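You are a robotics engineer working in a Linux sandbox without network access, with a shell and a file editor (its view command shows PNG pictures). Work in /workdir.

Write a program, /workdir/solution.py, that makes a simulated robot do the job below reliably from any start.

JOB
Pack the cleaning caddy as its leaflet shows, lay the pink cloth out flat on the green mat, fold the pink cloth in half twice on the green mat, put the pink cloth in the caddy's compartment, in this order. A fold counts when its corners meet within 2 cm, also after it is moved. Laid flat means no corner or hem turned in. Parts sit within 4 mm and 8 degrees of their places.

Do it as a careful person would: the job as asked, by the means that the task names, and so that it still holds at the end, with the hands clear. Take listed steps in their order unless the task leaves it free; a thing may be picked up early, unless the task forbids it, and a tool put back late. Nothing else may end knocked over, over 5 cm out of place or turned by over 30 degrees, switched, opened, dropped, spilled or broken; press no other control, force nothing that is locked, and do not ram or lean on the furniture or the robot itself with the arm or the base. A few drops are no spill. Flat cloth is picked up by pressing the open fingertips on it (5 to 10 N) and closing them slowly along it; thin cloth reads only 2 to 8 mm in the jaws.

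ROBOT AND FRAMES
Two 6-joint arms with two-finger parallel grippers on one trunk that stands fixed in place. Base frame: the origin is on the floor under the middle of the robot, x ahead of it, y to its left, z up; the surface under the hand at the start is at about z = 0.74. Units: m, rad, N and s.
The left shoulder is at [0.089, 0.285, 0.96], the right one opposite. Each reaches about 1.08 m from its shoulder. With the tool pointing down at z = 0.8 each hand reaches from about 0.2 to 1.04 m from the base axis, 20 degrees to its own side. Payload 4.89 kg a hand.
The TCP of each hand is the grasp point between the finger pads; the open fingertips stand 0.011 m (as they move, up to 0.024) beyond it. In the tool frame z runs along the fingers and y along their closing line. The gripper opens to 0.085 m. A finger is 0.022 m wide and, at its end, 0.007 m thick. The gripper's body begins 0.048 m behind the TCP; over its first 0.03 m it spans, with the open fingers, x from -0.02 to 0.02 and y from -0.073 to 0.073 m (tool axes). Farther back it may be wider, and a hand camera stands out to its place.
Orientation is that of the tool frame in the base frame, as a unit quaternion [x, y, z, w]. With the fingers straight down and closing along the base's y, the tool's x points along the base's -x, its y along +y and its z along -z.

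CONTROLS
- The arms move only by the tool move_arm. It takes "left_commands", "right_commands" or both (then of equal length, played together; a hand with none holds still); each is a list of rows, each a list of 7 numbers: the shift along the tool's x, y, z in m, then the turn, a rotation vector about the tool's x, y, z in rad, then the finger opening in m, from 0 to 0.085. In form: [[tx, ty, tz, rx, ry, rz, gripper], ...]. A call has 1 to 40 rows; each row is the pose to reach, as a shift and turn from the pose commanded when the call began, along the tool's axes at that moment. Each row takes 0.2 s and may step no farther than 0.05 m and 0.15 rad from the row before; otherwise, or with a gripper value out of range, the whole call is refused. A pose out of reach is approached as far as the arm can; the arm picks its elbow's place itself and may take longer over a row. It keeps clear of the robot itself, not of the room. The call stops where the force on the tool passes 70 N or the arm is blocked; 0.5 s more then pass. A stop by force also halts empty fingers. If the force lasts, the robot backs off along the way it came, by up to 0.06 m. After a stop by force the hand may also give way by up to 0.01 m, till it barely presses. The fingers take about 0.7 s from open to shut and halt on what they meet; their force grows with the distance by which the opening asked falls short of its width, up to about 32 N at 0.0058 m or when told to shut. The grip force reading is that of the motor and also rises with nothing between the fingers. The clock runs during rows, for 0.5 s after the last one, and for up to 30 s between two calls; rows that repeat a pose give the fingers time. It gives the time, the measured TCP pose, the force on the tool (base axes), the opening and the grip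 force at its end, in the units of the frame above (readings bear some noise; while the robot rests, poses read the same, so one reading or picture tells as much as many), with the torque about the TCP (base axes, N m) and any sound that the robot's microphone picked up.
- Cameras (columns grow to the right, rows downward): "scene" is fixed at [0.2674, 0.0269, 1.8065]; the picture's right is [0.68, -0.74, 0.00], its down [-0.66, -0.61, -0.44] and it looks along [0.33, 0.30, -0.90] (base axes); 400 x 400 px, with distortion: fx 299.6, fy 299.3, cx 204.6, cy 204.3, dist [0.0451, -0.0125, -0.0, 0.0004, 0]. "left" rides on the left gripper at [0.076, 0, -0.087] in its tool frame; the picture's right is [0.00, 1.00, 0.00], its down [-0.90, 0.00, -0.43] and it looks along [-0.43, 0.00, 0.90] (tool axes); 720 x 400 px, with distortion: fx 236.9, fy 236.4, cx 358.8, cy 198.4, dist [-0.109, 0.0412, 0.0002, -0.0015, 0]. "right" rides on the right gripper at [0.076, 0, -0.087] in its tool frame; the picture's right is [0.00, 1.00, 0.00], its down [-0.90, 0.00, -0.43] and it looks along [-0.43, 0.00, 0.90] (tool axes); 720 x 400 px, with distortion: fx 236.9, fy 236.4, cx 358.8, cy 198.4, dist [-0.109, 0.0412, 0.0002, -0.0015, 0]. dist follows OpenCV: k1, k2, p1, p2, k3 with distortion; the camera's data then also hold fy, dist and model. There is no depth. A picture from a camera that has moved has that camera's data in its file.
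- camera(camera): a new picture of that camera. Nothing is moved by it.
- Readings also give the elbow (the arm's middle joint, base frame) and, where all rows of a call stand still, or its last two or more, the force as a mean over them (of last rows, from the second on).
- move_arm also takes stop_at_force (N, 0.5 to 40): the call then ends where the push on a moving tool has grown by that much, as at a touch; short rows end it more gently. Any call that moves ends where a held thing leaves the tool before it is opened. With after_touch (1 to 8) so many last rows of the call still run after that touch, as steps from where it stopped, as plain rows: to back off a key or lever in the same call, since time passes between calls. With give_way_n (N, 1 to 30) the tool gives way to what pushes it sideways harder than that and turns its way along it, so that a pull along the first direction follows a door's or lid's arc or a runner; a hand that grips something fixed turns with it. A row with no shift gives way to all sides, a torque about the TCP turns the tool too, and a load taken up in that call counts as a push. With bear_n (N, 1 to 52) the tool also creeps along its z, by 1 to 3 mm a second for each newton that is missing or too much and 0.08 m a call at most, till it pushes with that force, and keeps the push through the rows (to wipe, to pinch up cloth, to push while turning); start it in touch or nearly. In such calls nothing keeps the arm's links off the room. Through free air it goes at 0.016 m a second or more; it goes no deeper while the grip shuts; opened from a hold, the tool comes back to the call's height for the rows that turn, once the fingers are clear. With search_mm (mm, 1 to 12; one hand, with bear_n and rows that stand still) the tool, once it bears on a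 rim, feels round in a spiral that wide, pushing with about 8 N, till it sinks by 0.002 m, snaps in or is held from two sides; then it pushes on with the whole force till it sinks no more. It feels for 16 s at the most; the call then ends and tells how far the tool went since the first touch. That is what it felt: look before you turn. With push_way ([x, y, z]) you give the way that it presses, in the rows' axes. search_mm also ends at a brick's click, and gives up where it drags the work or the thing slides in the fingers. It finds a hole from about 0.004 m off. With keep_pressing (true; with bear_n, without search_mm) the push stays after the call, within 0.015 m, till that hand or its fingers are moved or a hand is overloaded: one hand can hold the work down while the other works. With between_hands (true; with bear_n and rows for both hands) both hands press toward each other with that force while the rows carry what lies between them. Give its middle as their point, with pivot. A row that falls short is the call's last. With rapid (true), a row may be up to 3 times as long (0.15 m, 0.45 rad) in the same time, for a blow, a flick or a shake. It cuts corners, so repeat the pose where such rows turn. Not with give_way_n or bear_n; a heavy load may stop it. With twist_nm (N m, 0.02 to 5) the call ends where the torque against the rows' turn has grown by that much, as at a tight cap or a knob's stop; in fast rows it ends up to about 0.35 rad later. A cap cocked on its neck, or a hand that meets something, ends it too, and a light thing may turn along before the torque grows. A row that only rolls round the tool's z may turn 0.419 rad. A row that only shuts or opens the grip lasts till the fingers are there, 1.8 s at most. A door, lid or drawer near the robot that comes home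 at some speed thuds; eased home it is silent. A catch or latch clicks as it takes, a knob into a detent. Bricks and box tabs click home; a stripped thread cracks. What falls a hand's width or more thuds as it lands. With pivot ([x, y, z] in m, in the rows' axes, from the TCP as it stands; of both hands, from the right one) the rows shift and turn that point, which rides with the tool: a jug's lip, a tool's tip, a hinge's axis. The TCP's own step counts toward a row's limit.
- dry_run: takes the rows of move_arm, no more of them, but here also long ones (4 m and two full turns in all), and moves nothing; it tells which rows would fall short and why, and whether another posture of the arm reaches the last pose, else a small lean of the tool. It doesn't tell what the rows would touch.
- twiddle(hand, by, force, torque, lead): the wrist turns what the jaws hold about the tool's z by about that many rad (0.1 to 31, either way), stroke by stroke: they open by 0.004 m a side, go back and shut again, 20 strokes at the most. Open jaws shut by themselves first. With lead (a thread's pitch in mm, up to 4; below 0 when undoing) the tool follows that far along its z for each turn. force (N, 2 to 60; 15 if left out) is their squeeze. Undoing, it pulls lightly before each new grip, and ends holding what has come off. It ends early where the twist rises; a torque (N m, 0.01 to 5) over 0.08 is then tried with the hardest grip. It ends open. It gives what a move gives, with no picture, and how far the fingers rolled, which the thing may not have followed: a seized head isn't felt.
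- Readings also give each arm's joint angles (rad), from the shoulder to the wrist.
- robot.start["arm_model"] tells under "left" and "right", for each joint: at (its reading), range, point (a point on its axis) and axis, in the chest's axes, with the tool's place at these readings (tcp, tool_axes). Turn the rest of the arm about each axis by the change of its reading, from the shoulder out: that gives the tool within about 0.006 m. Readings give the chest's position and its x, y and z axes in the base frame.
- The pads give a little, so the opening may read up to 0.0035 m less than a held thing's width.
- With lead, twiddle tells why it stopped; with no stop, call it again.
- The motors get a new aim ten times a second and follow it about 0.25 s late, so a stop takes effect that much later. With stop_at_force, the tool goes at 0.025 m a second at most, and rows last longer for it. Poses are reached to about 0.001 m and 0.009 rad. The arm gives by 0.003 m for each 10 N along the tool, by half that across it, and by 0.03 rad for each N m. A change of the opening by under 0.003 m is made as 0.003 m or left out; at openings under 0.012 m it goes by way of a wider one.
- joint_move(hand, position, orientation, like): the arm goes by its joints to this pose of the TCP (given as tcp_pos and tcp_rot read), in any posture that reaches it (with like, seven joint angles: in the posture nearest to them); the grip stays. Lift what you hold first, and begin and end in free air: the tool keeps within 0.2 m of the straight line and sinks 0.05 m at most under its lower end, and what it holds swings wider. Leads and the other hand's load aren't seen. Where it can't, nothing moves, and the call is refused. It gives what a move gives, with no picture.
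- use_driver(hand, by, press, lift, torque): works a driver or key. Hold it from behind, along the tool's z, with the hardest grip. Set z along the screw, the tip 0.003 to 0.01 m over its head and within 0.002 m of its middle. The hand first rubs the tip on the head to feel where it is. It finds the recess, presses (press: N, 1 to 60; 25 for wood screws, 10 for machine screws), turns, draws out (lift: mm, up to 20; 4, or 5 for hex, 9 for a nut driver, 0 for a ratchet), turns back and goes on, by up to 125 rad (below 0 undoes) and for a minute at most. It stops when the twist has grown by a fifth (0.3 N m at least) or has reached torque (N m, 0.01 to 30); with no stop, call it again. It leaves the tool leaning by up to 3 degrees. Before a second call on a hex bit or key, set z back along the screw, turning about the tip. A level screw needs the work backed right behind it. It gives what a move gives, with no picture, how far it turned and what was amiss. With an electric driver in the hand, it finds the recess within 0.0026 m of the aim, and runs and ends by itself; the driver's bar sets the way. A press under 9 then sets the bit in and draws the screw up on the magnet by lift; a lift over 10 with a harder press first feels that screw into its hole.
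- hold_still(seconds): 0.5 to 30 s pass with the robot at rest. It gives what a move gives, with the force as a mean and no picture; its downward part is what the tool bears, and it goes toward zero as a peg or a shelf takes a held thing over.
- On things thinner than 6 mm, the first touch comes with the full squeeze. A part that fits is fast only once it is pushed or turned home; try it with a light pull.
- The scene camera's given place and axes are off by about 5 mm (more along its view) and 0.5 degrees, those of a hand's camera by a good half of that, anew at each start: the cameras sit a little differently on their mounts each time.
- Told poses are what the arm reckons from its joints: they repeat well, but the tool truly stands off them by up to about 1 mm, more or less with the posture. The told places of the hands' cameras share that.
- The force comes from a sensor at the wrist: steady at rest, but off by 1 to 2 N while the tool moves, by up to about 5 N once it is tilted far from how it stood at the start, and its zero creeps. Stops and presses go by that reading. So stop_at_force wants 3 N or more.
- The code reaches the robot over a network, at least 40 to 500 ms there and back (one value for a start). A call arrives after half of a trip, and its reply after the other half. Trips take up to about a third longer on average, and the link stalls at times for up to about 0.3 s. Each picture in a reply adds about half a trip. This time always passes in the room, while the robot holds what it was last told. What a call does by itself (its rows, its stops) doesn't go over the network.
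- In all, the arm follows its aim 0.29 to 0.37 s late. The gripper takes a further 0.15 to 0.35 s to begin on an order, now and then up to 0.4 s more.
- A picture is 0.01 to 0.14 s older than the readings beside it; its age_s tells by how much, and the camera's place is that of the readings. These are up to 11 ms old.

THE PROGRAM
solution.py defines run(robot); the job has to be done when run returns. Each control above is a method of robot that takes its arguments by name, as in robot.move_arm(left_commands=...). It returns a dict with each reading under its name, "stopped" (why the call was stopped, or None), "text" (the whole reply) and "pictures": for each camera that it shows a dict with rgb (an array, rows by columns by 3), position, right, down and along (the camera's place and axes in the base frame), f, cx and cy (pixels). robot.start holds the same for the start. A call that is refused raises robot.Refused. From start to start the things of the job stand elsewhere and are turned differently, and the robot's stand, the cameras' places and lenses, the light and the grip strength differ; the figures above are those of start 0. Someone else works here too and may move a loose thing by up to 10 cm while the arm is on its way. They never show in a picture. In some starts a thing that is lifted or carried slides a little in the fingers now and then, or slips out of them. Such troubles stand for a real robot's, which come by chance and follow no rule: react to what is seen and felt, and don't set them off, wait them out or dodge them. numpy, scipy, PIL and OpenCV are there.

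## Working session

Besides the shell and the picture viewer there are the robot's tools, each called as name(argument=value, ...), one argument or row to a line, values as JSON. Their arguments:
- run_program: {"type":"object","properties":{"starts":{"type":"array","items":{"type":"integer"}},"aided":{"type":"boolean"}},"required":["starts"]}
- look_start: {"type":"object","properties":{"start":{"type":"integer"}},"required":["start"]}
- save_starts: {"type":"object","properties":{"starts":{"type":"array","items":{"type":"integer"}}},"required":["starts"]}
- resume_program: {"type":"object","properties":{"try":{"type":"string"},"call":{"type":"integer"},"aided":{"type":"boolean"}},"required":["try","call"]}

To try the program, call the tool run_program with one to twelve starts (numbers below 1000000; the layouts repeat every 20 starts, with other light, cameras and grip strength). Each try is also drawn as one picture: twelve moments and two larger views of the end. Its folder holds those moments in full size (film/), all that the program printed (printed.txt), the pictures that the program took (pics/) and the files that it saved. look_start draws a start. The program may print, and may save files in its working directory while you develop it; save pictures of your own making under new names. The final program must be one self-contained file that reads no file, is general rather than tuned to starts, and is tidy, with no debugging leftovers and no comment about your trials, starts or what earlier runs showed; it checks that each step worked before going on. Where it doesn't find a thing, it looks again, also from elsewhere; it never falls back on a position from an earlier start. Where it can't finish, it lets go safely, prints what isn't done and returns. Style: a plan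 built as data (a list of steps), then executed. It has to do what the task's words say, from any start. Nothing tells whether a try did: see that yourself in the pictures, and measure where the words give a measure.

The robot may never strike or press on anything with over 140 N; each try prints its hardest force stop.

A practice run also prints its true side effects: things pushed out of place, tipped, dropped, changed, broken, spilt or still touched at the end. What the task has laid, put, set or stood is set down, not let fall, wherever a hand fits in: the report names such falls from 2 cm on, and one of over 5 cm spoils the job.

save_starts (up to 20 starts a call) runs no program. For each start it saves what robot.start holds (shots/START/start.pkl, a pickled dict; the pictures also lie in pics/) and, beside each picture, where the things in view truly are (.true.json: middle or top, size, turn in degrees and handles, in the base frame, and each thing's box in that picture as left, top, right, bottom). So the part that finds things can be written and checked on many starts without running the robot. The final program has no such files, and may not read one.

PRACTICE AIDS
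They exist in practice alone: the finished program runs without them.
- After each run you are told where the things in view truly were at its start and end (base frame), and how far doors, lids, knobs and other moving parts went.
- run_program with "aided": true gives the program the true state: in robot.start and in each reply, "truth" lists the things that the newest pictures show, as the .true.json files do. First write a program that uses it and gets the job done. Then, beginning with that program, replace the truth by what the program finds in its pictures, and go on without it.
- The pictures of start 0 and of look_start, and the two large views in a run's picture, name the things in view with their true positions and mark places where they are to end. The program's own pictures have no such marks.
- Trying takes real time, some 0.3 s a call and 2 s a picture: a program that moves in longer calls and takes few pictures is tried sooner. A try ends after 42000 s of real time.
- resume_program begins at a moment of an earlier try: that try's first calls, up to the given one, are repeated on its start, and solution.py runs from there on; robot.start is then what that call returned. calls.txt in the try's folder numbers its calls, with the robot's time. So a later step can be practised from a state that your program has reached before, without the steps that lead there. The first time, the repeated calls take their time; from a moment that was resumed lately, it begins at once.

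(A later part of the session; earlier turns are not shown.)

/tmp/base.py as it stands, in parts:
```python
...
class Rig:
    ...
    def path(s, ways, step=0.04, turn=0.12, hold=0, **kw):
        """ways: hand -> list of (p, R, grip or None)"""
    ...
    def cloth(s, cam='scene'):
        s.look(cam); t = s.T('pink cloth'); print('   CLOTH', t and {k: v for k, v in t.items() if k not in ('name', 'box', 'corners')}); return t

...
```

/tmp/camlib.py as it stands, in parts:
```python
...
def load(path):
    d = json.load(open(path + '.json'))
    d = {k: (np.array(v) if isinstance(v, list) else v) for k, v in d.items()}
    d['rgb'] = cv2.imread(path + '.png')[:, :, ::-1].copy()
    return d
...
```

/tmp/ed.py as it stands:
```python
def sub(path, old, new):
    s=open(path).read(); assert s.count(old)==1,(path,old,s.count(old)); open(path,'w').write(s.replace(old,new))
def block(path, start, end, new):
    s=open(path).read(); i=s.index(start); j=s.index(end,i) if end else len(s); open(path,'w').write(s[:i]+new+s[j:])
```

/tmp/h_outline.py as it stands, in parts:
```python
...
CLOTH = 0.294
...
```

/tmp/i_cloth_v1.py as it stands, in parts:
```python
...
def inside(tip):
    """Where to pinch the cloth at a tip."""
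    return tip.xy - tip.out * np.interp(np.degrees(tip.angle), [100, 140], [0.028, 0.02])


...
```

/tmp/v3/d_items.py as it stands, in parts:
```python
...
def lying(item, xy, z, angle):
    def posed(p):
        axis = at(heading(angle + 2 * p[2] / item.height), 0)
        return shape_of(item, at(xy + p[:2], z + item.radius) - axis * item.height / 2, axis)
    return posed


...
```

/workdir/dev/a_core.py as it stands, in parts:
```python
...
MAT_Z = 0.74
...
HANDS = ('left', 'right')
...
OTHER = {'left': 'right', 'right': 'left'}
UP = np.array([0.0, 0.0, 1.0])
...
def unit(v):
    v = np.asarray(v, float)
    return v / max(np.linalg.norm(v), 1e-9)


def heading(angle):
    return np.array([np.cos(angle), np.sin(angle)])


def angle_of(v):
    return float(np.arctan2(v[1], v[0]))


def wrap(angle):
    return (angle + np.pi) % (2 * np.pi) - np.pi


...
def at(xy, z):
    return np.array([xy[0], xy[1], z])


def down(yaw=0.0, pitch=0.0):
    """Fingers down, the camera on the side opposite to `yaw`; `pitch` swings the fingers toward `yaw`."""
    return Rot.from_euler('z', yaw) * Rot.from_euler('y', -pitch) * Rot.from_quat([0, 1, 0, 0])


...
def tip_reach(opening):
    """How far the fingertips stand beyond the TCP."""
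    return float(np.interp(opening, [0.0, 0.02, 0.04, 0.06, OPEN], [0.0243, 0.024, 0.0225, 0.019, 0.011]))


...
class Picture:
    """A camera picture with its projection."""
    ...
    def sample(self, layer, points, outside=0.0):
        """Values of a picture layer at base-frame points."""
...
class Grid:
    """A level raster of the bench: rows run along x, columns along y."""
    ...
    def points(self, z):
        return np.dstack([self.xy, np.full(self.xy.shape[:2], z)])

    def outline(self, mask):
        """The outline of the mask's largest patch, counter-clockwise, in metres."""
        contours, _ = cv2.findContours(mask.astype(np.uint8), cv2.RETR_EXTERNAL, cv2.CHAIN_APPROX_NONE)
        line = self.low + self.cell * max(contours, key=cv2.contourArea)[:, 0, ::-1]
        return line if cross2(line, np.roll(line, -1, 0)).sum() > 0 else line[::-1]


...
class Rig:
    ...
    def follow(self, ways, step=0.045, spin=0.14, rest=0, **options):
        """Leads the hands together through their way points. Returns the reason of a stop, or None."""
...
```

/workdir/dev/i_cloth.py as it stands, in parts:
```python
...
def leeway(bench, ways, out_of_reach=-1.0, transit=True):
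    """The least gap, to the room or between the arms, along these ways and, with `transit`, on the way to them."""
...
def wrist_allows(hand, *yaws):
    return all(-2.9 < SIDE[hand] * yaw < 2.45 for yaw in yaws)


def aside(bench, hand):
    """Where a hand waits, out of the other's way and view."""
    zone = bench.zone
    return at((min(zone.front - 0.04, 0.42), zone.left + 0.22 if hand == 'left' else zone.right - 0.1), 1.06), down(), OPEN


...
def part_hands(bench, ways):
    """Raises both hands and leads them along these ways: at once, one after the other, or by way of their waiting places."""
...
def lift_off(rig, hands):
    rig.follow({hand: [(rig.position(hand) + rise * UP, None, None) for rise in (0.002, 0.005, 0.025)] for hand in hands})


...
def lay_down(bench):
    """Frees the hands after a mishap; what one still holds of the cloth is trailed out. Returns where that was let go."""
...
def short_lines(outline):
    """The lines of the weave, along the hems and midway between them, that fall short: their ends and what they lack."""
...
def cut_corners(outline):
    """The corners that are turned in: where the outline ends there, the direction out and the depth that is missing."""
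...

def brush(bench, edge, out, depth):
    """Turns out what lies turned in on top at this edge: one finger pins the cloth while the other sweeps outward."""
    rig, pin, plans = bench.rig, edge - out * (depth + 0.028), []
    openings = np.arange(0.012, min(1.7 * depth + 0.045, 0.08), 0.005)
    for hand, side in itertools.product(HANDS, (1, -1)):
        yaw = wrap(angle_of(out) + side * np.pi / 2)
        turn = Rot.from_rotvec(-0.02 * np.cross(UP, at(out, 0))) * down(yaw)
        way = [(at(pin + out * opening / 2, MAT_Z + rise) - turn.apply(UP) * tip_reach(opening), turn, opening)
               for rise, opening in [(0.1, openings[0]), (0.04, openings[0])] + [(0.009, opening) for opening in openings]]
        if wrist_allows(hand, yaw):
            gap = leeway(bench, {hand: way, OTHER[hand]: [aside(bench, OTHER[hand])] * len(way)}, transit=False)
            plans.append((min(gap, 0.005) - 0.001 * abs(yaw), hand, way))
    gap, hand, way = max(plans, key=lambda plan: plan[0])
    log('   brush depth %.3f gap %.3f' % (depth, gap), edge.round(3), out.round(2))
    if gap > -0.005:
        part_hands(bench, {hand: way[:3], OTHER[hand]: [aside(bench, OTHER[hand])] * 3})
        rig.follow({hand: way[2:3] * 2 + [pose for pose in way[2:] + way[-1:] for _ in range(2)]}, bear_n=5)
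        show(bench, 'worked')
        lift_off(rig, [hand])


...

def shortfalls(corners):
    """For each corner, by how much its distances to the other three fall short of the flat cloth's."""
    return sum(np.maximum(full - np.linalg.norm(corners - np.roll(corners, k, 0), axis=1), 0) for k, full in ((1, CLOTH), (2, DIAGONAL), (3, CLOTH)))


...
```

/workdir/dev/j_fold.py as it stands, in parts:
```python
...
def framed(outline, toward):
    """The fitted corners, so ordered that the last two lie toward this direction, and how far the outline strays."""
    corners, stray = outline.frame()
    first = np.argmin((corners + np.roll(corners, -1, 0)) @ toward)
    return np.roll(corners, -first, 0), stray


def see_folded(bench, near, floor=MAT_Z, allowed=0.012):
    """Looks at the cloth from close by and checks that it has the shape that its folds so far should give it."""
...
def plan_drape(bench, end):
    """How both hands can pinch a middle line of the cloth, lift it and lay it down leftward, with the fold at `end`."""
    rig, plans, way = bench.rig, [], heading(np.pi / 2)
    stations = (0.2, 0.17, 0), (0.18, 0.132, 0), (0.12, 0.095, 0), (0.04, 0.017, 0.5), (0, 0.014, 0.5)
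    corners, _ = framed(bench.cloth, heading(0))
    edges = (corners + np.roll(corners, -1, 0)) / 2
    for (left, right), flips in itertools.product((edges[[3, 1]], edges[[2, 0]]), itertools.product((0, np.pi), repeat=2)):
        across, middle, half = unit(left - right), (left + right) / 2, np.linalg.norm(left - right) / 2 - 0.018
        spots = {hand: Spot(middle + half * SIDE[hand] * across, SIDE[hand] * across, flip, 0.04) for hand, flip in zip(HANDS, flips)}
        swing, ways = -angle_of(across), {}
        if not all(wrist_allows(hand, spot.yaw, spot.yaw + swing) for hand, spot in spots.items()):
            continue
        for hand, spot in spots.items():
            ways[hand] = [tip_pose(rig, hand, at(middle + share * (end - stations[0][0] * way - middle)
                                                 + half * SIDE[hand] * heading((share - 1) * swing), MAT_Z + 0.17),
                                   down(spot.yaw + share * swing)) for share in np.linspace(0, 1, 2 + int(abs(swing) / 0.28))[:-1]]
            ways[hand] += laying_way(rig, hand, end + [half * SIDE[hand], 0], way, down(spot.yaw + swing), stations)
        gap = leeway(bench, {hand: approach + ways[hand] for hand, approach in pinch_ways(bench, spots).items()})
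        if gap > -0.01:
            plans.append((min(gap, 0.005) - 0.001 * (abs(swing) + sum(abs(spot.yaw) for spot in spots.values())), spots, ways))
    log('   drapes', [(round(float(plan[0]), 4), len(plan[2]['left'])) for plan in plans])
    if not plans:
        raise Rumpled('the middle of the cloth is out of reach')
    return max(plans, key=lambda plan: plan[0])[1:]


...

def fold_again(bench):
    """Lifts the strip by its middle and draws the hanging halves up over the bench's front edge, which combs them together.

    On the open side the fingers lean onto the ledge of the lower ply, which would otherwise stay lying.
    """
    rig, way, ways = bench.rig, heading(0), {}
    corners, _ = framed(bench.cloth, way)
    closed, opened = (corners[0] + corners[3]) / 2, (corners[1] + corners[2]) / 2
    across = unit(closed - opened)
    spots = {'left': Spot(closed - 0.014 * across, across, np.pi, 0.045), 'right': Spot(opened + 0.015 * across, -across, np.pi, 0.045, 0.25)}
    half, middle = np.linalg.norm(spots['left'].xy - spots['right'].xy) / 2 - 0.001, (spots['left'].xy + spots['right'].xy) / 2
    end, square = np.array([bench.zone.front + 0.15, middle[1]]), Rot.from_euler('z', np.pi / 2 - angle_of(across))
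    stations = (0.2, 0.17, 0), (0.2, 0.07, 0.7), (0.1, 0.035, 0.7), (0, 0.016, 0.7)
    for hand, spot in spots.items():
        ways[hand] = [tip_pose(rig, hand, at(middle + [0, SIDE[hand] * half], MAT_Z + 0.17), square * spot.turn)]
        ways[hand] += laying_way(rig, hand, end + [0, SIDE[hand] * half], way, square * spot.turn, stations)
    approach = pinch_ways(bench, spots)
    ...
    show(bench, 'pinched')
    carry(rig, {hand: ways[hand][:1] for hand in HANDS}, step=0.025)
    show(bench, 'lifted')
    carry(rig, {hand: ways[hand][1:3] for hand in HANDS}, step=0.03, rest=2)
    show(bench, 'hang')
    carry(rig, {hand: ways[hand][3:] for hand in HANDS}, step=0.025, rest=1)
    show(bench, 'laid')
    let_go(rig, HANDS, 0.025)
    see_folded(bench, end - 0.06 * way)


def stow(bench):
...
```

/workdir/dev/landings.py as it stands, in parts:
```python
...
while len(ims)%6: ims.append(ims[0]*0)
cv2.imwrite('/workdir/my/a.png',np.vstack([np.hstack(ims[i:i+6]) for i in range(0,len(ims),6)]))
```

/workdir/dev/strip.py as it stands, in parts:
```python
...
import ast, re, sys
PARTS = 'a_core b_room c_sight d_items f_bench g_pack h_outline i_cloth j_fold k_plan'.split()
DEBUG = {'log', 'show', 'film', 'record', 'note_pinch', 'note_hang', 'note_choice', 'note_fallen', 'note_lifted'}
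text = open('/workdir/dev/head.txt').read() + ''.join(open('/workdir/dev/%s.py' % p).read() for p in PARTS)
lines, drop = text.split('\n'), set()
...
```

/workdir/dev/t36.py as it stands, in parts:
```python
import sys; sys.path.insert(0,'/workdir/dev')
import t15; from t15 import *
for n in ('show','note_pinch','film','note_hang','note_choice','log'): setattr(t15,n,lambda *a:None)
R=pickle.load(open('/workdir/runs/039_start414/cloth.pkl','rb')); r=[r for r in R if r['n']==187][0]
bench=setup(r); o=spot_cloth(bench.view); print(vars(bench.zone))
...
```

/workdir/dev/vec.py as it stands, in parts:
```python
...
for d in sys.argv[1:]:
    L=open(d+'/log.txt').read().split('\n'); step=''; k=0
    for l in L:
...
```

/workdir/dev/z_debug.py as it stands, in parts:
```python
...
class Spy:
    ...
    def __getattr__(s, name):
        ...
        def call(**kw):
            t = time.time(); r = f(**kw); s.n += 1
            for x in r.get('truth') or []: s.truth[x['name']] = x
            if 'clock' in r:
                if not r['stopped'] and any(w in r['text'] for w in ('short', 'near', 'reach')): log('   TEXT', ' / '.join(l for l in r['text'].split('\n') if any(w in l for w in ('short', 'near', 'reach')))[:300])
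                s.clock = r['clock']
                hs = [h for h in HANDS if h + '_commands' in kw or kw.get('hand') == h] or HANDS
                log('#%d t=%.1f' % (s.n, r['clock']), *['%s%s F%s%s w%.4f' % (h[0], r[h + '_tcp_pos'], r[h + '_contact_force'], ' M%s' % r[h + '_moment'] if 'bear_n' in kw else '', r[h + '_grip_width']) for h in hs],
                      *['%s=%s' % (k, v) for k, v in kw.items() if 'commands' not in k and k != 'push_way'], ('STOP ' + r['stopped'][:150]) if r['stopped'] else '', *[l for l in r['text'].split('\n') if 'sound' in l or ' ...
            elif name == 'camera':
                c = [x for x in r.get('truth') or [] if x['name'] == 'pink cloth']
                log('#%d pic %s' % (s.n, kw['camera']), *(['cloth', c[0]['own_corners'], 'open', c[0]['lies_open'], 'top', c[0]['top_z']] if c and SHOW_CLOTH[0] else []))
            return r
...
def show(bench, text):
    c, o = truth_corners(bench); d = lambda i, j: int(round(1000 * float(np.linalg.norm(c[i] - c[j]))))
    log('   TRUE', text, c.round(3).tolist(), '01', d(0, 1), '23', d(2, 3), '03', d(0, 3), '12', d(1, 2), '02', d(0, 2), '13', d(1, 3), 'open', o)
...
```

```bash
cd /workdir; cat dev/t36.py; cat > dev/t37.py <<'E'
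import sys,re,pickle,glob,os
sys.path.insert(0,'/workdir'); os.chdir('/tmp')
src=''.join(open('/workdir/dev/%s.py'%p).read() for p in 'a_core b_room c_sight d_items f_bench g_pack h_outline i_cloth j_fold'.split())
log=lambda *a:None
exec(src)
ims=[]
for d in sys.argv[1:]:
    d='/workdir/'+d; R={r['n']:r for r in pickle.load(open(d+'/cloth.pkl','rb'))}; L=open(d+'/log.txt').read().split('\n'); n=None; step=''
    for i,l in enumerate(L):
        m=re.match(r'#(\d+) pic left',l)
        if m: n=int(m.group(1))
        if l=='== fold the cloth in half again':
            nxt=[x for x in L[i:] if 'folded?' in x or 'TROUBLE' in x][0]; ok='TROUBLE' not in nxt and float(nxt.split()[-1])<0.02
            w=[x.split(' w ')[1][:6] for x in L[i:i+9] if 'PINCH' in x]
            r=R[n]; p=Picture(r['pic']); c=np.array(r['truth']['own_corners']); mid=c[:,:2].mean(0)+[0,0.012]
            g=Grid(mid,np.array([0.17,0.03]),0.0004); im=p.sample(p.rgb,g.points(MAT_Z+0.004)).astype(float)
            im=np.clip((im-im.min())/(np.percentile(im,99.5)-im.min()),0,1)**1.5*255
            im=np.ascontiguousarray(im.astype(np.uint8).transpose(1,0,2)[::-1,:,::-1]); cv2.putText(im,'%s %s %s'%(d[-3:],'ok' if ok else 'MISS',w),(3,145),0,0.6,(0,255,255),2); ims.append(im[:150,:850])
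while len(ims)%2: ims.append(0*ims[0])
cv2.imwrite('/workdir/my/a.png',np.vstack([np.hstack(ims[i:i+2]) for i in range(0,len(ims),2)]))
E
python3 dev/t37.py runs/048_*
```

```text
import sys; sys.path.insert(0,'/workdir/dev')
import t15; from t15 import *
for n in ('show','note_pinch','film','note_hang','note_choice','log'): setattr(t15,n,lambda *a:None)
R=pickle.load(open('/workdir/runs/039_start414/cloth.pkl','rb')); r=[r for r in R if r['n']==187][0]
bench=setup(r); o=spot_cloth(bench.view); print(vars(bench.zone))
oc=t15.carry
def carry2(rig,ways,**k):
    for h,way in rig.trace(ways,step=0.04,spin=0.2).items():
        ang,ok=rig.arms[h].solve(np.array([p for p,_,_ in way]),Rot.concatenate([q for _,q,_ in way]))
        for (p,q,_),a,k_ in zip(way,ang,ok):
            if not k_: print(h,p.round(3),a.round(2))
    oc(rig,ways,**k)
t15.carry=carry2
routine,plan,held=next_move(bench,o,[],False,False); routine(bench,*plan)
```

View /workdir/my/a.png

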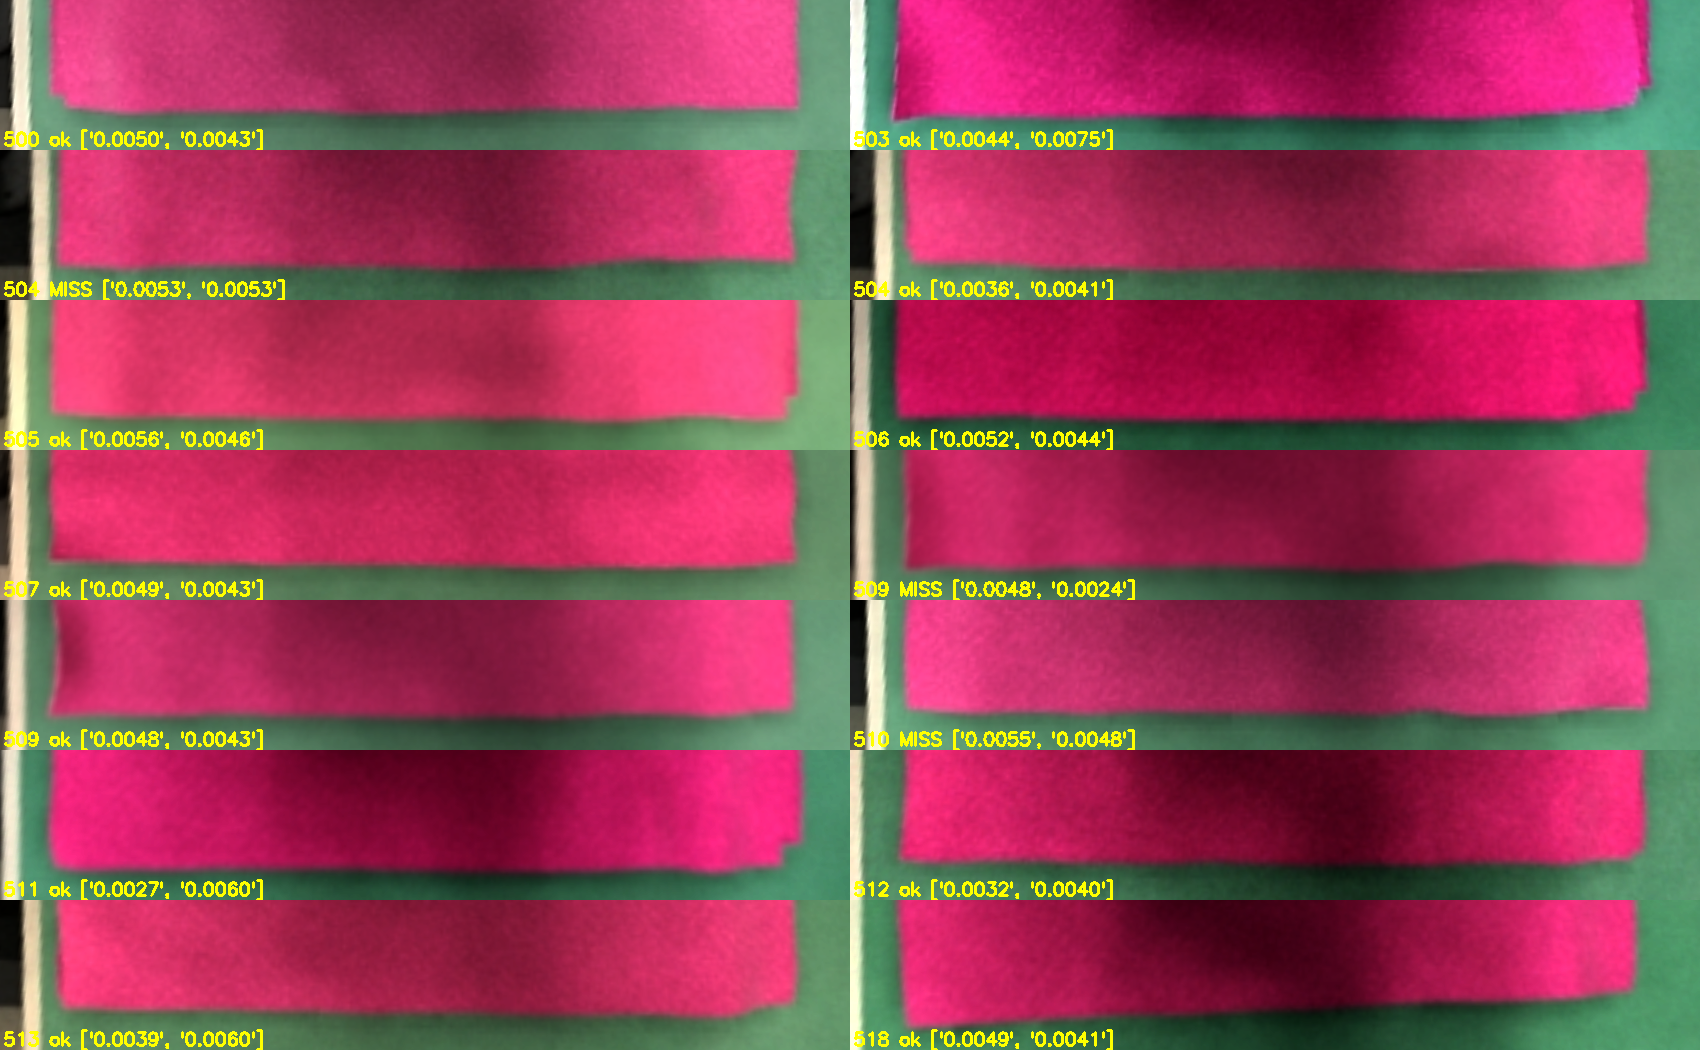

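```bash
cd /workdir; for d in runs/03[3-8]_start301 runs/04[0-6]_start301; do echo "## $d $(grep -m1 -o "BEGIN.*" $d/log.txt | cut -c1-10)"; python3 - $d <<'E'
import sys,re,ast,numpy as np,itertools
L=open(sys.argv[1]+'/log.txt').read().split('\n'); flat=None;k=0
for l in L:
    m=re.match(r'   TRUE seen \d+ (\[\[.*\]\])',l)
    if m:
        c=np.array(ast.literal_eval(m.group(1)))*1000
        if flat is None: flat=c
    if 'PINCH' in l: print('  ',l[9:45],end='')
    if 'folded?' in l:
        k+=1
        order=np.argsort(flat[:,1]); bot=sorted(order[:2],key=lambda i:flat[i,0]); top=sorted(order[2:],key=lambda i:flat[i,0])
        if k==1: print('\n  F1 L-R near',(c[top[0]]-c[bot[0]]).round().astype(int),'far',(c[top[1]]-c[bot[1]]).round().astype(int))
        else: print('\n  gap',int(max(np.linalg.norm(a-b) for a,b in itertools.combinations(c,2))))
E
grep -n "'right': Spot" $d/solution.py | cut -c1-200; done 2>&1 | head -120
```

```text
## runs/035_start301 
   left try 0 open 0.040 w 0.0023 corne   right try 0 open 0.040 w 0.0029 corn
  F1 L-R near [298   1  -1] far [295   2   5]
   left try 0 open 0.045 w 0.0072 corne   right try 0 open 0.045 w 0.0032 corn
  gap 166
## runs/036_start301 
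   left try 0 open 0.040 w 0.0029 corne   right try 0 open 0.040 w 0.0029 corn
  F1 L-R near [297   4  -1] far [296   3   5]
   left try 0 open 0.066 w 0.0044 corne   right try 0 open 0.066 w 0.0044 corn
  gap 41
## runs/037_start301 
   left try 0 open 0.040 w 0.0032 corne   right try 0 open 0.040 w 0.0029 corn
  F1 L-R near [-3  1 -1] far [-2  3 -5]

  gap 28

  gap 28
   left try 0 open 0.050 w 0.0036 corne
  gap 29
## runs/038_start301 
   left try 0 open 0.040 w 0.0000 corne   right try 0 open 0.040 w 0.0023 corn   left try 1 open 0.045 w 0.0036 corne   left try 0 open 0.040 w 0.0032 corne   right try 0 open 0.040 w 0.0012 corn   right try 1 open 0.045 w 0.0032 corn   left try 0 open 0.040 w 0.0020 corne   right try 0 open 0.040 w 0.0029 corn   left try 1 open 0.045 w 0.0036 corne   left try 0 open 0.040 w 0.0023 corne   right try 0 open 0.040 w 0.0012 corn   right try 1 open 0.045 w 0.0029 corn   left try 0 open 0.040 w 0.0040 corne   right try 0 open 0.040 w 0.0029 corn## runs/040_start301 
   left try 0 open 0.040 w 0.0029 corne   right try 0 open 0.040 w 0.0029 corn   left try 0 open 0.040 w 0.0029 corne   right try 0 open 0.040 w 0.0029 corn   left try 0 open 0.040 w 0.0029 corne   right try 0 open 0.040 w 0.0029 corn   left try 0 open 0.040 w 0.0029 corne   right try 0 open 0.040 w 0.0029 corn
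  F1 L-R near [-3  2 -1] far [ 0  3 -2]

  gap 23
## runs/041_start301 BEGIN 03:2
   left try 0 open 0.040 w 0.0029 corne   right try 0 open 0.040 w 0.0029 corn
  F1 L-R near [-3  0 -1] far [-2  3 -5]
   left try 0 open 0.040 w 0.0032 corne
  gap 114
1763:             'right': Spot(opened + TRIAL['pin'] * across - TRIAL['shift'] * heading(yaw), heading(yaw), 0, TRIAL['gather'])}
## runs/042_start301 BEGIN 03:3
   left try 0 open 0.040 w 0.0029 corne   right try 0 open 0.040 w 0.0029 corn
  F1 L-R near [-6  1 -1] far [-5 -4 -7]
   left try 0 open 0.040 w 0.0040 corne
  gap 72
1763:             'right': Spot(opened + TRIAL['pin'] * across - TRIAL['shift'] * heading(yaw), heading(yaw), 0, TRIAL['gather'])}
## runs/043_start301 BEGIN 03:5
   left try 0 open 0.040 w 0.0032 corne   right try 0 open 0.040 w 0.0029 corn
  F1 L-R near [-13 -13  -2] far [-11 -28  -4]
   left try 0 open 0.045 w 0.0032 corne   right try 0 open 0.045 w 0.0032 corn
  gap 31
1763:    spots = {'left': Spot(closed - 0.014 * across, across, np.pi, 0.045), 'right': Spot(opened + TRIAL['inset'] * across, -across, np.pi, 0.045, TRIAL['lean'])}
## runs/044_start301 BEGIN 04:0
   left try 0 open 0.040 w 0.0023 corne   right try 0 open 0.040 w 0.0029 corn
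  F1 L-R near [-3  1 -1] far [-2  4 -5]
   left try 0 open 0.045 w 0.0032 corne   right try 0 open 0.045 w 0.0040 corn
  gap 6
1762:    spots = {'left': Spot(closed - 0.014 * across, across, np.pi, 0.045), 'right': Spot(opened + TRIAL['inset'] * across, -across, np.pi, 0.045, TRIAL['lean'])}
## runs/045_start301 
   left try 0 open 0.040 w 0.0029 corne   right try 0 open 0.040 w 0.0029 corn
  F1 L-R near [-4  2 -1] far [-2  3 -5]
   left try 0 open 0.045 w 0.0052 corne   right try 0 open 0.045 w 0.0068 corn
  gap 7

  gap 7
   left try 0 open 0.050 w 0.0040 corne
  gap 10
1762:    spots = {'left': Spot(closed - 0.014 * across, across, np.pi, 0.045), 'right': Spot(opened + TRIAL['inset'] * across, -across, np.pi, 0.045, TRIAL['lean'])}
## runs/046_start301 
   left try 0 open 0.040 w 0.0029 corne   right try 0 open 0.040 w 0.0029 corn
  F1 L-R near [-3  1 -1] far [-2  4 -5]
   left try 0 open 0.045 w 0.0048 corne   right try 0 open 0.045 w 0.0075 corn
  gap 7

  gap 7
   left try 0 open 0.050 w 0.0036 corne
  gap 11
1762:    spots = {'left': Spot(closed - 0.014 * across, across, np.pi, 0.045), 'right': Spot(opened + TRIAL['inset'] * across, -across, np.pi, 0.045, TRIAL['lean'])}
```

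```bash
cd /workdir; for d in runs/048_*; do echo "## $d"; sed -n '/== lay the cloth/,$p' $d/log.txt | grep -E "corner depths|MOVE|brush depth|flat\?|^== fold the cloth in half$" | sed -E 's/ +flat\? sides \[(.*)\] stray 0.(...) area (....).*/\n  [\1] s\2 a\3/; s/ +corner depths/ cd/; s/ +MOVE (.{6}).*/ \U\1/; s/ +brush depth 0.(...) gap.*/ b\1/; s/== fold.*/ FOLD/' | tr -d '\n' | sed 's/  \[/\n  [/g' | grep -E "a0\.(7[6-9]|8|9)|a1\." | tr -s ' ' | sed 's/0\.\([23]\)/\1/g' | cut -c1-150; done
```

```text
## runs/048_start500
 [293 293 288 293] s004 a0.98 FOLD
## runs/048_start503
 [295 293 292 294] s007 a0.99 cd [3.7 2.6 6.3 3. ] BRUSH b006
 [296 292 29 293] s006 a0.99 FOLD
## runs/048_start504
 [295 291 285 294] s005 a0.98 cd [2.4 3.7 3.4 5.3] STROKE
 [287 298 289 29 ] s007 a0.97 FOLD
 [262 297 3 257] s018 a0.89 cd [ 7.1 9.6 5.2 -17.6] STROKE
 [281 293 284 274] s007 a0.92 cd [ 7. 5. 1.9 -5.3] BRUSH b007
 [283 294 284 278] s008 a0.93 cd [ 5.6 4.9 2.1 -5.3] STROKE
 [285 293 287 284] s005 a0.95 cd [ 4.7 5.1 3.5 -3.7] cd [ 4.7 5.1 3.5 -3.7] SPREAD
 [29 294 296 292] s006 a0.99 cd [2.8 5.9 3.6 1.5] STROKE
 [289 29 293 296] s005 a0.98 FOLD
## runs/048_start505
 [289 292 292 293] s005 a0.98 FOLD
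## runs/048_start506
 [293 299 294 285] s007 a0.98 cd [3.2 7. 2.4 2.2] STROKE
 [294 291 295 293] s004 a0.99 FOLD
## runs/048_start507
 [298 295 286 292] s005 a0.98 cd [2.5 1.7 4.6 4.7] cd [2.5 1.7 4.6 4.7] SPREAD
 [29 294 295 294] s005 a0.99 FOLD
## runs/048_start509
 [296 292 284 289] s006 a0.97 cd [2.2 3.7 2.5 5.8] STROKE
 [293 292 294 286] s005 a0.98 FOLD
 [317 0.164 291 298] s008 a0.77 cd [-2 1.6 3.7 7.8] STROKE
 [303 0.175 287 291] s009 a0.77 cd [0.9 4.1 5.3 5.7] cd [0.9 4.1 5.3 5.7] SPREAD
 [294 293 295 294] s004 a0.99 FOLD
## runs/048_start510
 [285 295 296 288] s011 a0.97 cd [ 5.8 4.1 11.3 4.3] STROKE
 [285 295 296 289] s011 a0.97 cd [ 4.4 3.5 11. 4.2] BRUSH b011
 [286 295 295 29 ] s007 a0.98 FOLD
 [303 0.198 291 296] s011 a0.82 cd [5.6 3.5 4.5 4.9] STROKE
 [304 203 288 295] s007 a0.83 cd [6.2 3.5 5.6 6.5] BRUSH b006 b006
 [305 203 288 297] s008 a0.83 cd [6.3 3.6 4.7 6.9] STROKE
 [312 0.179 29 297] s011 a0.79 cd [8.3 2.7 3.7 7.1] cd [8.3 2.7 3.7 7.1] SPREAD
 [264 293 261 293] s011 a0.88 cd [10.4 1. 4.1 5. ] STROKE
 [292 261 292 266] s011 a0.88 cd [ 1. 5.2 4.7 11.1] BRUSH b011
 [267 296 262 293] s017 a0.89 cd [16. 0.8 3.7 4.4] cd [16. 0.8 3.7 4.4] SPREAD
 [302 294 267 296] s012 a0.96 cd [9. 5.9 2.6 8.6] STROKE
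 [295 293 295 292] s010 a0.99 cd [9.6 6.7 3.3 4.9] BRUSH b010 b007
 [223 251 283 311] s019 a0.80 cd [-8.9 9. 17.6 6.5] cd [-8.9 9. 17.6 6.5] SPREAD
 [235 293 235 296] s007 a0.80 cd [-1.9 -1.4 2.2 4.6] STROKE
 [289 264 294 267] s008 a0.89 cd [2.7 1.4 8. 0.8] BRUSH b008
 [289 264 294 265] s003 a0.89 cd [2.3 1.5 2.9 0.8] STROKE
 [265 296 265 29 ] s004 a0.89 cd [2.3 4.1 2 2.7] cd [2.3 4.1 2 2.7] SPREAD
## runs/048_start511
 [278 242 298 259] s025 a0.83 cd [1.4 6.6 7.6 4.9] STROKE
 [297 296 293 257] s027 a0.93 cd [11.8 5.9 3.7 -0.5] BRUSH b012
 [296 298 293 259] s025 a0.94 cd [12.2 6.2 3.5 2] STROKE
 [285 294 296 284] s021 a0.95 cd [19.9 6. 4.8 5. ] cd [19.9 6. 4.8 5. ] SPREAD
 [232 274 267 301] s012 a0.81 cd [12 0.5 4.9 10.8] STROKE
 [246 28 265 299] s009 a0.84 cd [-1.2 -0.4 5.2 9.1] BRUSH b009
 [245 282 265 297] s009 a0.84 cd [-1. 3 4.9 5.7] STROKE
 [245 283 266 297] s008 a0.85 cd [0.7 1.3 4.9 5.8] cd [0.7 1.3 4.9 5.8] SPREAD
 [299 294 279 292] s010 a0.97 cd [10.4 4.7 4.7 6.9] STROKE
 [297 293 284 292] s010 a0.98 cd [12 4.6 2.8 5.6] BRUSH b010
 [297 295 285 292] s006 a0.98 FOLD
## runs/048_start512
 [262 274 243 291] s015 a0.82 cd [-4.5 4.6 3.3 4.8] STROKE
 [272 283 239 294] s013 a0.84 cd [1.5 2.6 2.7 8.6] BRUSH b009
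 [276 284 238 294] s014 a0.85 cd [1.9 2.7 1.5 2.9] STROKE
 [273 287 238 292] s014 a0.85 cd [5.1 6.3 2 2.3] cd [5.1 6.3 2 2.3] SPREAD
 [291 295 295 293] s006 a0.99 FOLD
## runs/048_start513
 [281 293 297 285] s031 a0.95 cd [ 5.1 5.2 7.6 27.1] cd [ 5.1 5.2 7.6 27.1] SPREAD
 [292 277 298 239] s010 a0.87 cd [ 3.9 7.5 -1.2 3.9] STROKE
 [291 261 293 268] s008 a0.89 cd [ 2.6 2.3 -2.1 3.8] cd [ 2.6 2.3 -2.1 3.8] SPREAD
 [294 287 294 251] s005 a0.91 cd [ 3.8 2.4 -1.7 4.8] STROKE
 [295 281 294 248] s006 a0.90 cd [ 3.5 2.1 -2.4 4.2] cd [ 3.5 2.1 -2.4 4.2] SPREAD
 [289 295 238 29 ] s007 a0.88 cd [ 7.1 3.8 -2.4 4.6] STROKE
 [295 296 254 288] s009 a0.92 cd [ 8.5 3.7 -0.9 7.9] BRUSH b009 b008
 [299 295 257 288] s009 a0.93 cd [ 4.5 3.7 -0.7 7.2] STROKE
 [289 292 291 293] s005 a0.98 FOLD
## runs/048_start518
 [295 299 29 281] s008 a0.97 cd [2.4 8.1 5. 4.8] STROKE
 [294 292 291 294] s005 a0.99 FOLD
```

```bash
cd /workdir; mkdir -p dev/v11; cp dev/[a-k]_*.py dev/z_debug.py dev/v11/; cat dev/ed.py; python3 - <<'E'
import sys; sys.path.insert(0,'/workdir/dev')
from ed import *
J='/workdir/dev/j_fold.py'; I='/workdir/dev/i_cloth.py'
sub(J,'''    """How both hands can pinch a middle line of the cloth, lift it and lay it down leftward, with the fold at `end`."""
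''','''    """How both hands can pinch a middle line of the cloth, lift it and lay it down leftward, with the fold at `end`.

    The half that comes to lie on top is taken a little short, since the laying lets it overhang.
    """
''')
sub(J,'''        across, middle, half = unit(left - right), (left + right) / 2, np.linalg.norm(left - right) / 2 - 0.018
''','''        across, half = unit(left - right), np.linalg.norm(left - right) / 2 - 0.018
        middle = (left + right) / 2 + 0.0025 * heading(angle_of(across) - np.pi / 2)
''')
sub(J,'''    On the open side the fingers lean onto the ledge of the lower ply, which would otherwise stay lying.
''','''    On the open side the fingers lean onto the edge, so that the lower ply comes along. The fold is set a little askew,
    against the way in which the plies shift when they are laid and stowed.
''')
sub(J,'''    closed, opened = (corners[0] + corners[3]) / 2, (corners[1] + corners[2]) / 2
''','''    closed, opened = (corners[0] + corners[3]) / 2 + 0.003 * way, (corners[1] + corners[2]) / 2
''')
sub(J,'''    see_folded(bench, end - 0.06 * way)
''','''    see_folded(bench, end - 0.06 * way)
    pat_corners(bench)
''')
sub(J,'''def fold_again(bench):''','''def pat_corners(bench):
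    """Presses down the corners of the twice folded cloth, which may be curled up; the fingers come over them from inside."""
    rig, corner = bench.rig, framed(bench.cloth, heading(0))[0][1]
    out = unit(corner - bench.cloth.middle)
    hand, way = best_hand(bench, out, [(corner - back * out, rise, 0.014) for back, rise in ((0.045, 0.1), (0.045, 0.014), (0.02, 0.014))])
    if hand:
        part_hands(bench, {hand: way[:2], OTHER[hand]: [aside(bench, OTHER[hand])] * 2})
        rig.follow({hand: way[2:]}, step=0.01)
        rig.follow({hand: way[2:]}, rest=12, bear_n=7)
        show(bench, 'worked')
        lift_off(rig, [hand])


def fold_again(bench):''')
block(I,'def brush(','def shortfalls(','''def best_hand(bench, out, stations, lean=0.0):
    """The hand that can best lead its fingers, parted along `out`, through these (place, height, opening), and its way."""
    plans = []
    for hand, side in itertools.product(HANDS, (1, -1)):
        yaw = wrap(angle_of(out) + side * np.pi / 2)
        turn = Rot.from_rotvec(lean * np.cross(UP, at(out, 0))) * down(yaw)
        way = [(at(xy, MAT_Z + rise) - turn.apply(UP) * tip_reach(opening), turn, opening) for xy, rise, opening in stations]
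        if wrist_allows(hand, yaw):
            gap = leeway(bench, {hand: way, OTHER[hand]: [aside(bench, OTHER[hand])] * len(way)}, transit=False)
            plans.append((min(gap, 0.005) - 0.001 * abs(yaw), hand, way))
    gap, hand, way = max(plans, key=lambda plan: plan[0])
    log('   best hand', hand, 'gap %.3f' % gap, out.round(2))
    return (hand, way) if gap > -0.005 else (None, None)


def brush(bench, edge, out, depth):
    """Turns out what lies turned in on top at this edge: one finger pins the cloth while the other sweeps outward."""
    rig, pin = bench.rig, edge - out * (depth + 0.028)
    openings = np.arange(0.012, min(1.7 * depth + 0.045, 0.08), 0.005)
    stations = [(0.1, openings[0]), (0.04, openings[0])] + [(0.009, opening) for opening in openings]
    log('   brush depth %.3f' % depth, edge.round(3))
    hand, way = best_hand(bench, out, [(pin + out * opening / 2, rise, opening) for rise, opening in stations], -0.02)
    if hand:
        part_hands(bench, {hand: way[:3], OTHER[hand]: [aside(bench, OTHER[hand])] * 3})
        rig.follow({hand: way[2:3] * 2 + [pose for pose in way[2:] + way[-1:] for _ in range(2)]}, bear_n=5)
        show(bench, 'worked')
        lift_off(rig, [hand])


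def touch_up(bench, outline, touches, stubborn):
    """Works on a cloth that is nearly flat without lifting it. Tells whether there was such work.

    Short lines are stroked. Corners that stay turned in are brushed: small ones at once, large ones if they are `stubborn`.
    """
    lines, corners, share = short_lines(outline), cut_corners(outline), outline.area / CLOTH ** 2
    large = any(depth > 0.016 for _, _, depth in corners)
    may_stroke = lines and share > 0.9 and not large and touches.count(stroke) < 2
    may_brush = corners and (stubborn if large else share > 0.93) and brush not in touches
    if not may_stroke and not may_brush:
        return False
    routine, jobs = (brush, corners) if may_brush and (touches or not may_stroke) else (stroke, lines)
    log('   MOVE', routine.__name__, len(jobs))
    touches.append(routine)
    for job in jobs:
        try:
            routine(bench, *job)
        except Trouble as trouble:
            log('TROUBLE', trouble)
            lay_down(bench)
    return True


''')
E
grep -n "def shortfalls" dev/i_cloth.py; cat dev/t27.py; cat dev/t15.py
```

```text
def sub(path, old, new):
    s=open(path).read(); assert s.count(old)==1,(path,old,s.count(old)); open(path,'w').write(s.replace(old,new))
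def block(path, start, end, new):
    s=open(path).read(); i=s.index(start); j=s.index(end,i) if end else len(s); open(path,'w').write(s[:i]+new+s[j:])
424:def shortfalls(corners):
import sys; sys.path.insert(0,'/workdir/dev')
import t15; from t15 import *
out=[]
t15.log=lambda *a: out.append(' '.join(str(x) for x in a)) if any(k in str(a[0]) for k in ('drapes','part')) else None
for n in ('show','note_pinch','film','note_hang'): setattr(t15,n,lambda *a:None)
class O:
    def __init__(s,mid,hx,hy,yaw=0):
        s.c=np.array(mid)+(np.array([[-1,-1],[1,-1],[1,1],[-1,1]])*[hx,hy])@np.array([heading(yaw),heading(yaw+np.pi/2)]); s.middle=np.array(mid); s.line=s.c
    def frame(s): return s.c,0.0
    def corners(s): return s.c
for ox,oy in [(0,0),(-.05,-.05),(0,.05),(.1,.1),(.1,.05),(.05,.05),(-.05,.1),(-.1,-.05),(0,-.05),(-.1,.1),(-.05,0),(-.1,.05)]:
    f=Fake([0.5,0.1,1.1]); bench=setup_at(f,ox,oy); out.clear()
    bench.find_caddy=lambda *a: None
    bench.cloth=O(bench.zone.middle,0.148,0.148,0.1)
    def see(bench,above=None,height=0.3,z=0,yaw=0.0):
        turn=down(yaw,-0.15); tcp=at(above,MAT_Z+height)-turn.apply(CAMERA)
        part_hands(bench,{'left':[tip_pose(bench.rig,'left',tcp+turn.apply(UP)*tip_reach(OPEN),turn,OPEN)],'right':[aside(bench,'right')]})
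        return O(above,0.148/bench.folds,0.074)
    t15.see_cloth=see
    oc=t15.carry
    def carry2(rig,ways,**k):
        g=leeway(bench,ways)
        if g<0.003: out.append('carry %.3f'%g)
        oc(rig,ways,**k)
    t15.carry=carry2
    for st in (fold_once,fold_again,stow):
        out.append('|'+st.__name__)
        try: st(bench)
        except Trouble as e: out.append('TROUBLE %s'%e)
    t15.carry=oc
    print((ox,oy),' '.join(o.strip() for o in out))
import sys,os; sys.path.insert(0,'/workdir/dev'); os.chdir('/tmp')
from off import *
use('a_core','b_room','c_sight','d_items','f_bench','g_pack','h_outline','i_cloth','j_fold','z_debug')
log=lambda *a: print(*a) if any(k in str(a[0]) for k in ('CHOICE','lanes','leeway','no way')) else None
class Fake:
    def __init__(s,tcp):
        s.start={'arm_model':MODEL,'chest position':[0,0,0.96],'chest axes':np.eye(3),'left_tcp_pos':tcp,'left_tcp_rot':[0,1,0,0],'right_tcp_pos':[0.4369,-0.279,1.06],'right_tcp_rot':[0,1,0,0],'left_grip_width':0.085,'right_grip_width':0.085}; s.n=0; s.truth={}
    def dry_run(s,**kw): return {'text':'every row is in reach'}
    def move_arm(s,**kw):
        r=dict(s.start); r['stopped']=None
        for h in HANDS:
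            if h+'_commands' in kw:
                rows=np.array(kw[h+'_commands']); assert len(rows)<=40
                if kw.get('stop_at_force')==4: rows=rows[:8]; r['stopped']='force'
                d=np.diff(np.r_[np.zeros((1,3)),rows[:,:3]],axis=0); assert np.linalg.norm(d,axis=1).max()<=(0.15 if kw.get('rapid') else 0.05)
                Rr=Rot.from_quat(r[h+'_tcp_rot']); r[h+'_tcp_pos']=np.array(r[h+'_tcp_pos'])+Rr.apply(rows[-1,:3]); r[h+'_tcp_rot']=(Rr*Rot.from_rotvec(rows[-1,3:6])).as_quat(); r[h+'_grip_width']=max(rows[-1,6],0.0035)
        s.start=r; return r
def setup(r):
    rig=Rig(Fake(r['tcp'])); bench=Bench(rig); z=r['zone']; bench.corner=np.array([z['front'],z['left']+0.357]); bench.room=Room(bench.corner[1]+0.021,z['front']+float(os.environ.get('BACK',0.39))); bench.room.things['caddy']=Caddy((z['front']+0.253,z['left']+0.165),0)
    for item in ITEMS: bench.room.things[item.name]=bench.seat_of(item)
    bench.zone=Zone(z['front'],bench.room.boards_x,z['right'],z['left']); rig.robot.truth={'pink cloth':r['truth']}
    bench.view=View(r['pic'],r['tcp'],Rot.from_quat(r['quat']),r['width']); return bench
if __name__=='__main__':
  for a in sys.argv[1:]:
    d,ks=a.split(':'); R=pickle.load(open(glob.glob('/workdir/runs/*'+d+'/cloth.pkl')[-1],'rb'))
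    for k in ks.split(','):
        r=R[int(k)]; bench=setup(r); o=spot_cloth(bench.view); record(bench,o)
        t=time.time(); routine,plan,held=next_move(bench,o,[],False,False); print(d,k,'front %.2f'%bench.zone.front,routine.__name__,{h:round(float(b),2) for h,b in held.items()},round(time.time()-t,1),'s')
        try: routine(bench,*plan)
        except Trouble as e: print(e)
```

```bash
cd /workdir; sed -i "s/for k in ('drapes','part'))/for k in ('drapes','part','best'))/" dev/t27.py; time python3 dev/t27.py 2>&1 | cut -c1-330
```

```text
(0, 0) |fold_once drapes [(-0.0, 11), (0.0047, 6)] part [0.035] |fold_again drapes 0.00995847190739729 part [0.025] part [0.073] best hand left gap 0.004 [-0.71 -0.71] part [0.028] |stow part [0.086] part [0.027]
(-0.05, -0.05) |fold_once drapes [(-0.0, 11), (0.0047, 6)] part [0.035] |fold_again drapes 0.00995847190739729 part [0.025] part [0.073] best hand left gap 0.004 [-0.71 -0.71] part [0.028] |stow part [0.086] part [0.019]
(0, 0.05) |fold_once drapes [(-0.0, 11), (0.0047, 6)] part [0.035] |fold_again drapes 0.00995847190739729 part [0.025] part [0.073] best hand left gap 0.004 [-0.71 -0.71] part [0.028] |stow part [0.086] part [0.036]
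(0.1, 0.1) |fold_once drapes [(-0.0, 11), (0.0047, 6)] part [0.035] |fold_again drapes 0.00995847190739729 part [0.025] part [0.0, -0.001, -0.002, -0.003, -0.004] best hand left gap 0.004 [-0.71 -0.71] part [0.028] |stow part [0.083] part [0.04]
(0.1, 0.05) |fold_once drapes [(-0.0003, 11), (0.0044, 6)] part [0.035] |fold_again drapes 0.00995847190739729 part [0.025] part [0.0, -0.001, -0.002, -0.003, -0.004] best hand left gap 0.004 [-0.71 -0.71] part [0.028] |stow part [0.086] part [0.031]
(0.05, 0.05) |fold_once drapes [(-0.0, 11), (0.0047, 6)] part [0.035] |fold_again drapes 0.00995847190739729 part [0.025] part [0.073] best hand left gap 0.004 [-0.71 -0.71] part [0.028] |stow part [0.086] part [0.034]
(-0.05, 0.1) |fold_once drapes [(-0.0, 11), (0.0047, 6)] part [0.035] |fold_again drapes 0.00995847190739729 part [0.025] part [0.073] best hand left gap 0.004 [-0.71 -0.71] part [0.028] |stow part [0.086] part [0.041]
(-0.1, -0.05) |fold_once drapes [(-0.0, 11), (0.0047, 6)] part [0.036] |fold_again drapes 0.00995847190739729 part [0.025] part [0.073] best hand left gap 0.004 [-0.71 -0.71] part [0.028] |stow part [0.086] part [0.021]
(0, -0.05) |fold_once drapes [(-0.0, 11), (0.0047, 6)] part [0.035] |fold_again drapes 0.00995847190739729 part [0.025] part [0.073] best hand left gap 0.004 [-0.71 -0.71] part [0.028] |stow part [0.086] part [0.018]
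(-0.1, 0.1) |fold_once drapes [(-0.0, 11), (0.0047, 6)] part [0.035] |fold_again drapes 0.00995847190739729 part [0.025] part [0.073] best hand left gap 0.004 [-0.71 -0.71] part [0.028] |stow part [0.086] part [0.041]
(-0.05, 0) |fold_once drapes [(-0.0, 11), (0.0047, 6)] part [0.035] |fold_again drapes 0.00995847190739729 part [0.025] part [0.073] best hand left gap 0.004 [-0.71 -0.71] part [0.028] |stow part [0.086] part [0.029]
(-0.1, 0.05) |fold_once drapes [(-0.0, 11), (0.0047, 6)] part [0.036] |fold_again drapes 0.00995847190739729 part [0.025] part [0.073] best hand left gap 0.004 [-0.71 -0.71] part [0.028] |stow part [0.086] part [0.041]
real	0m21.299s
user	0m21.248s
sys	0m0.120s
```

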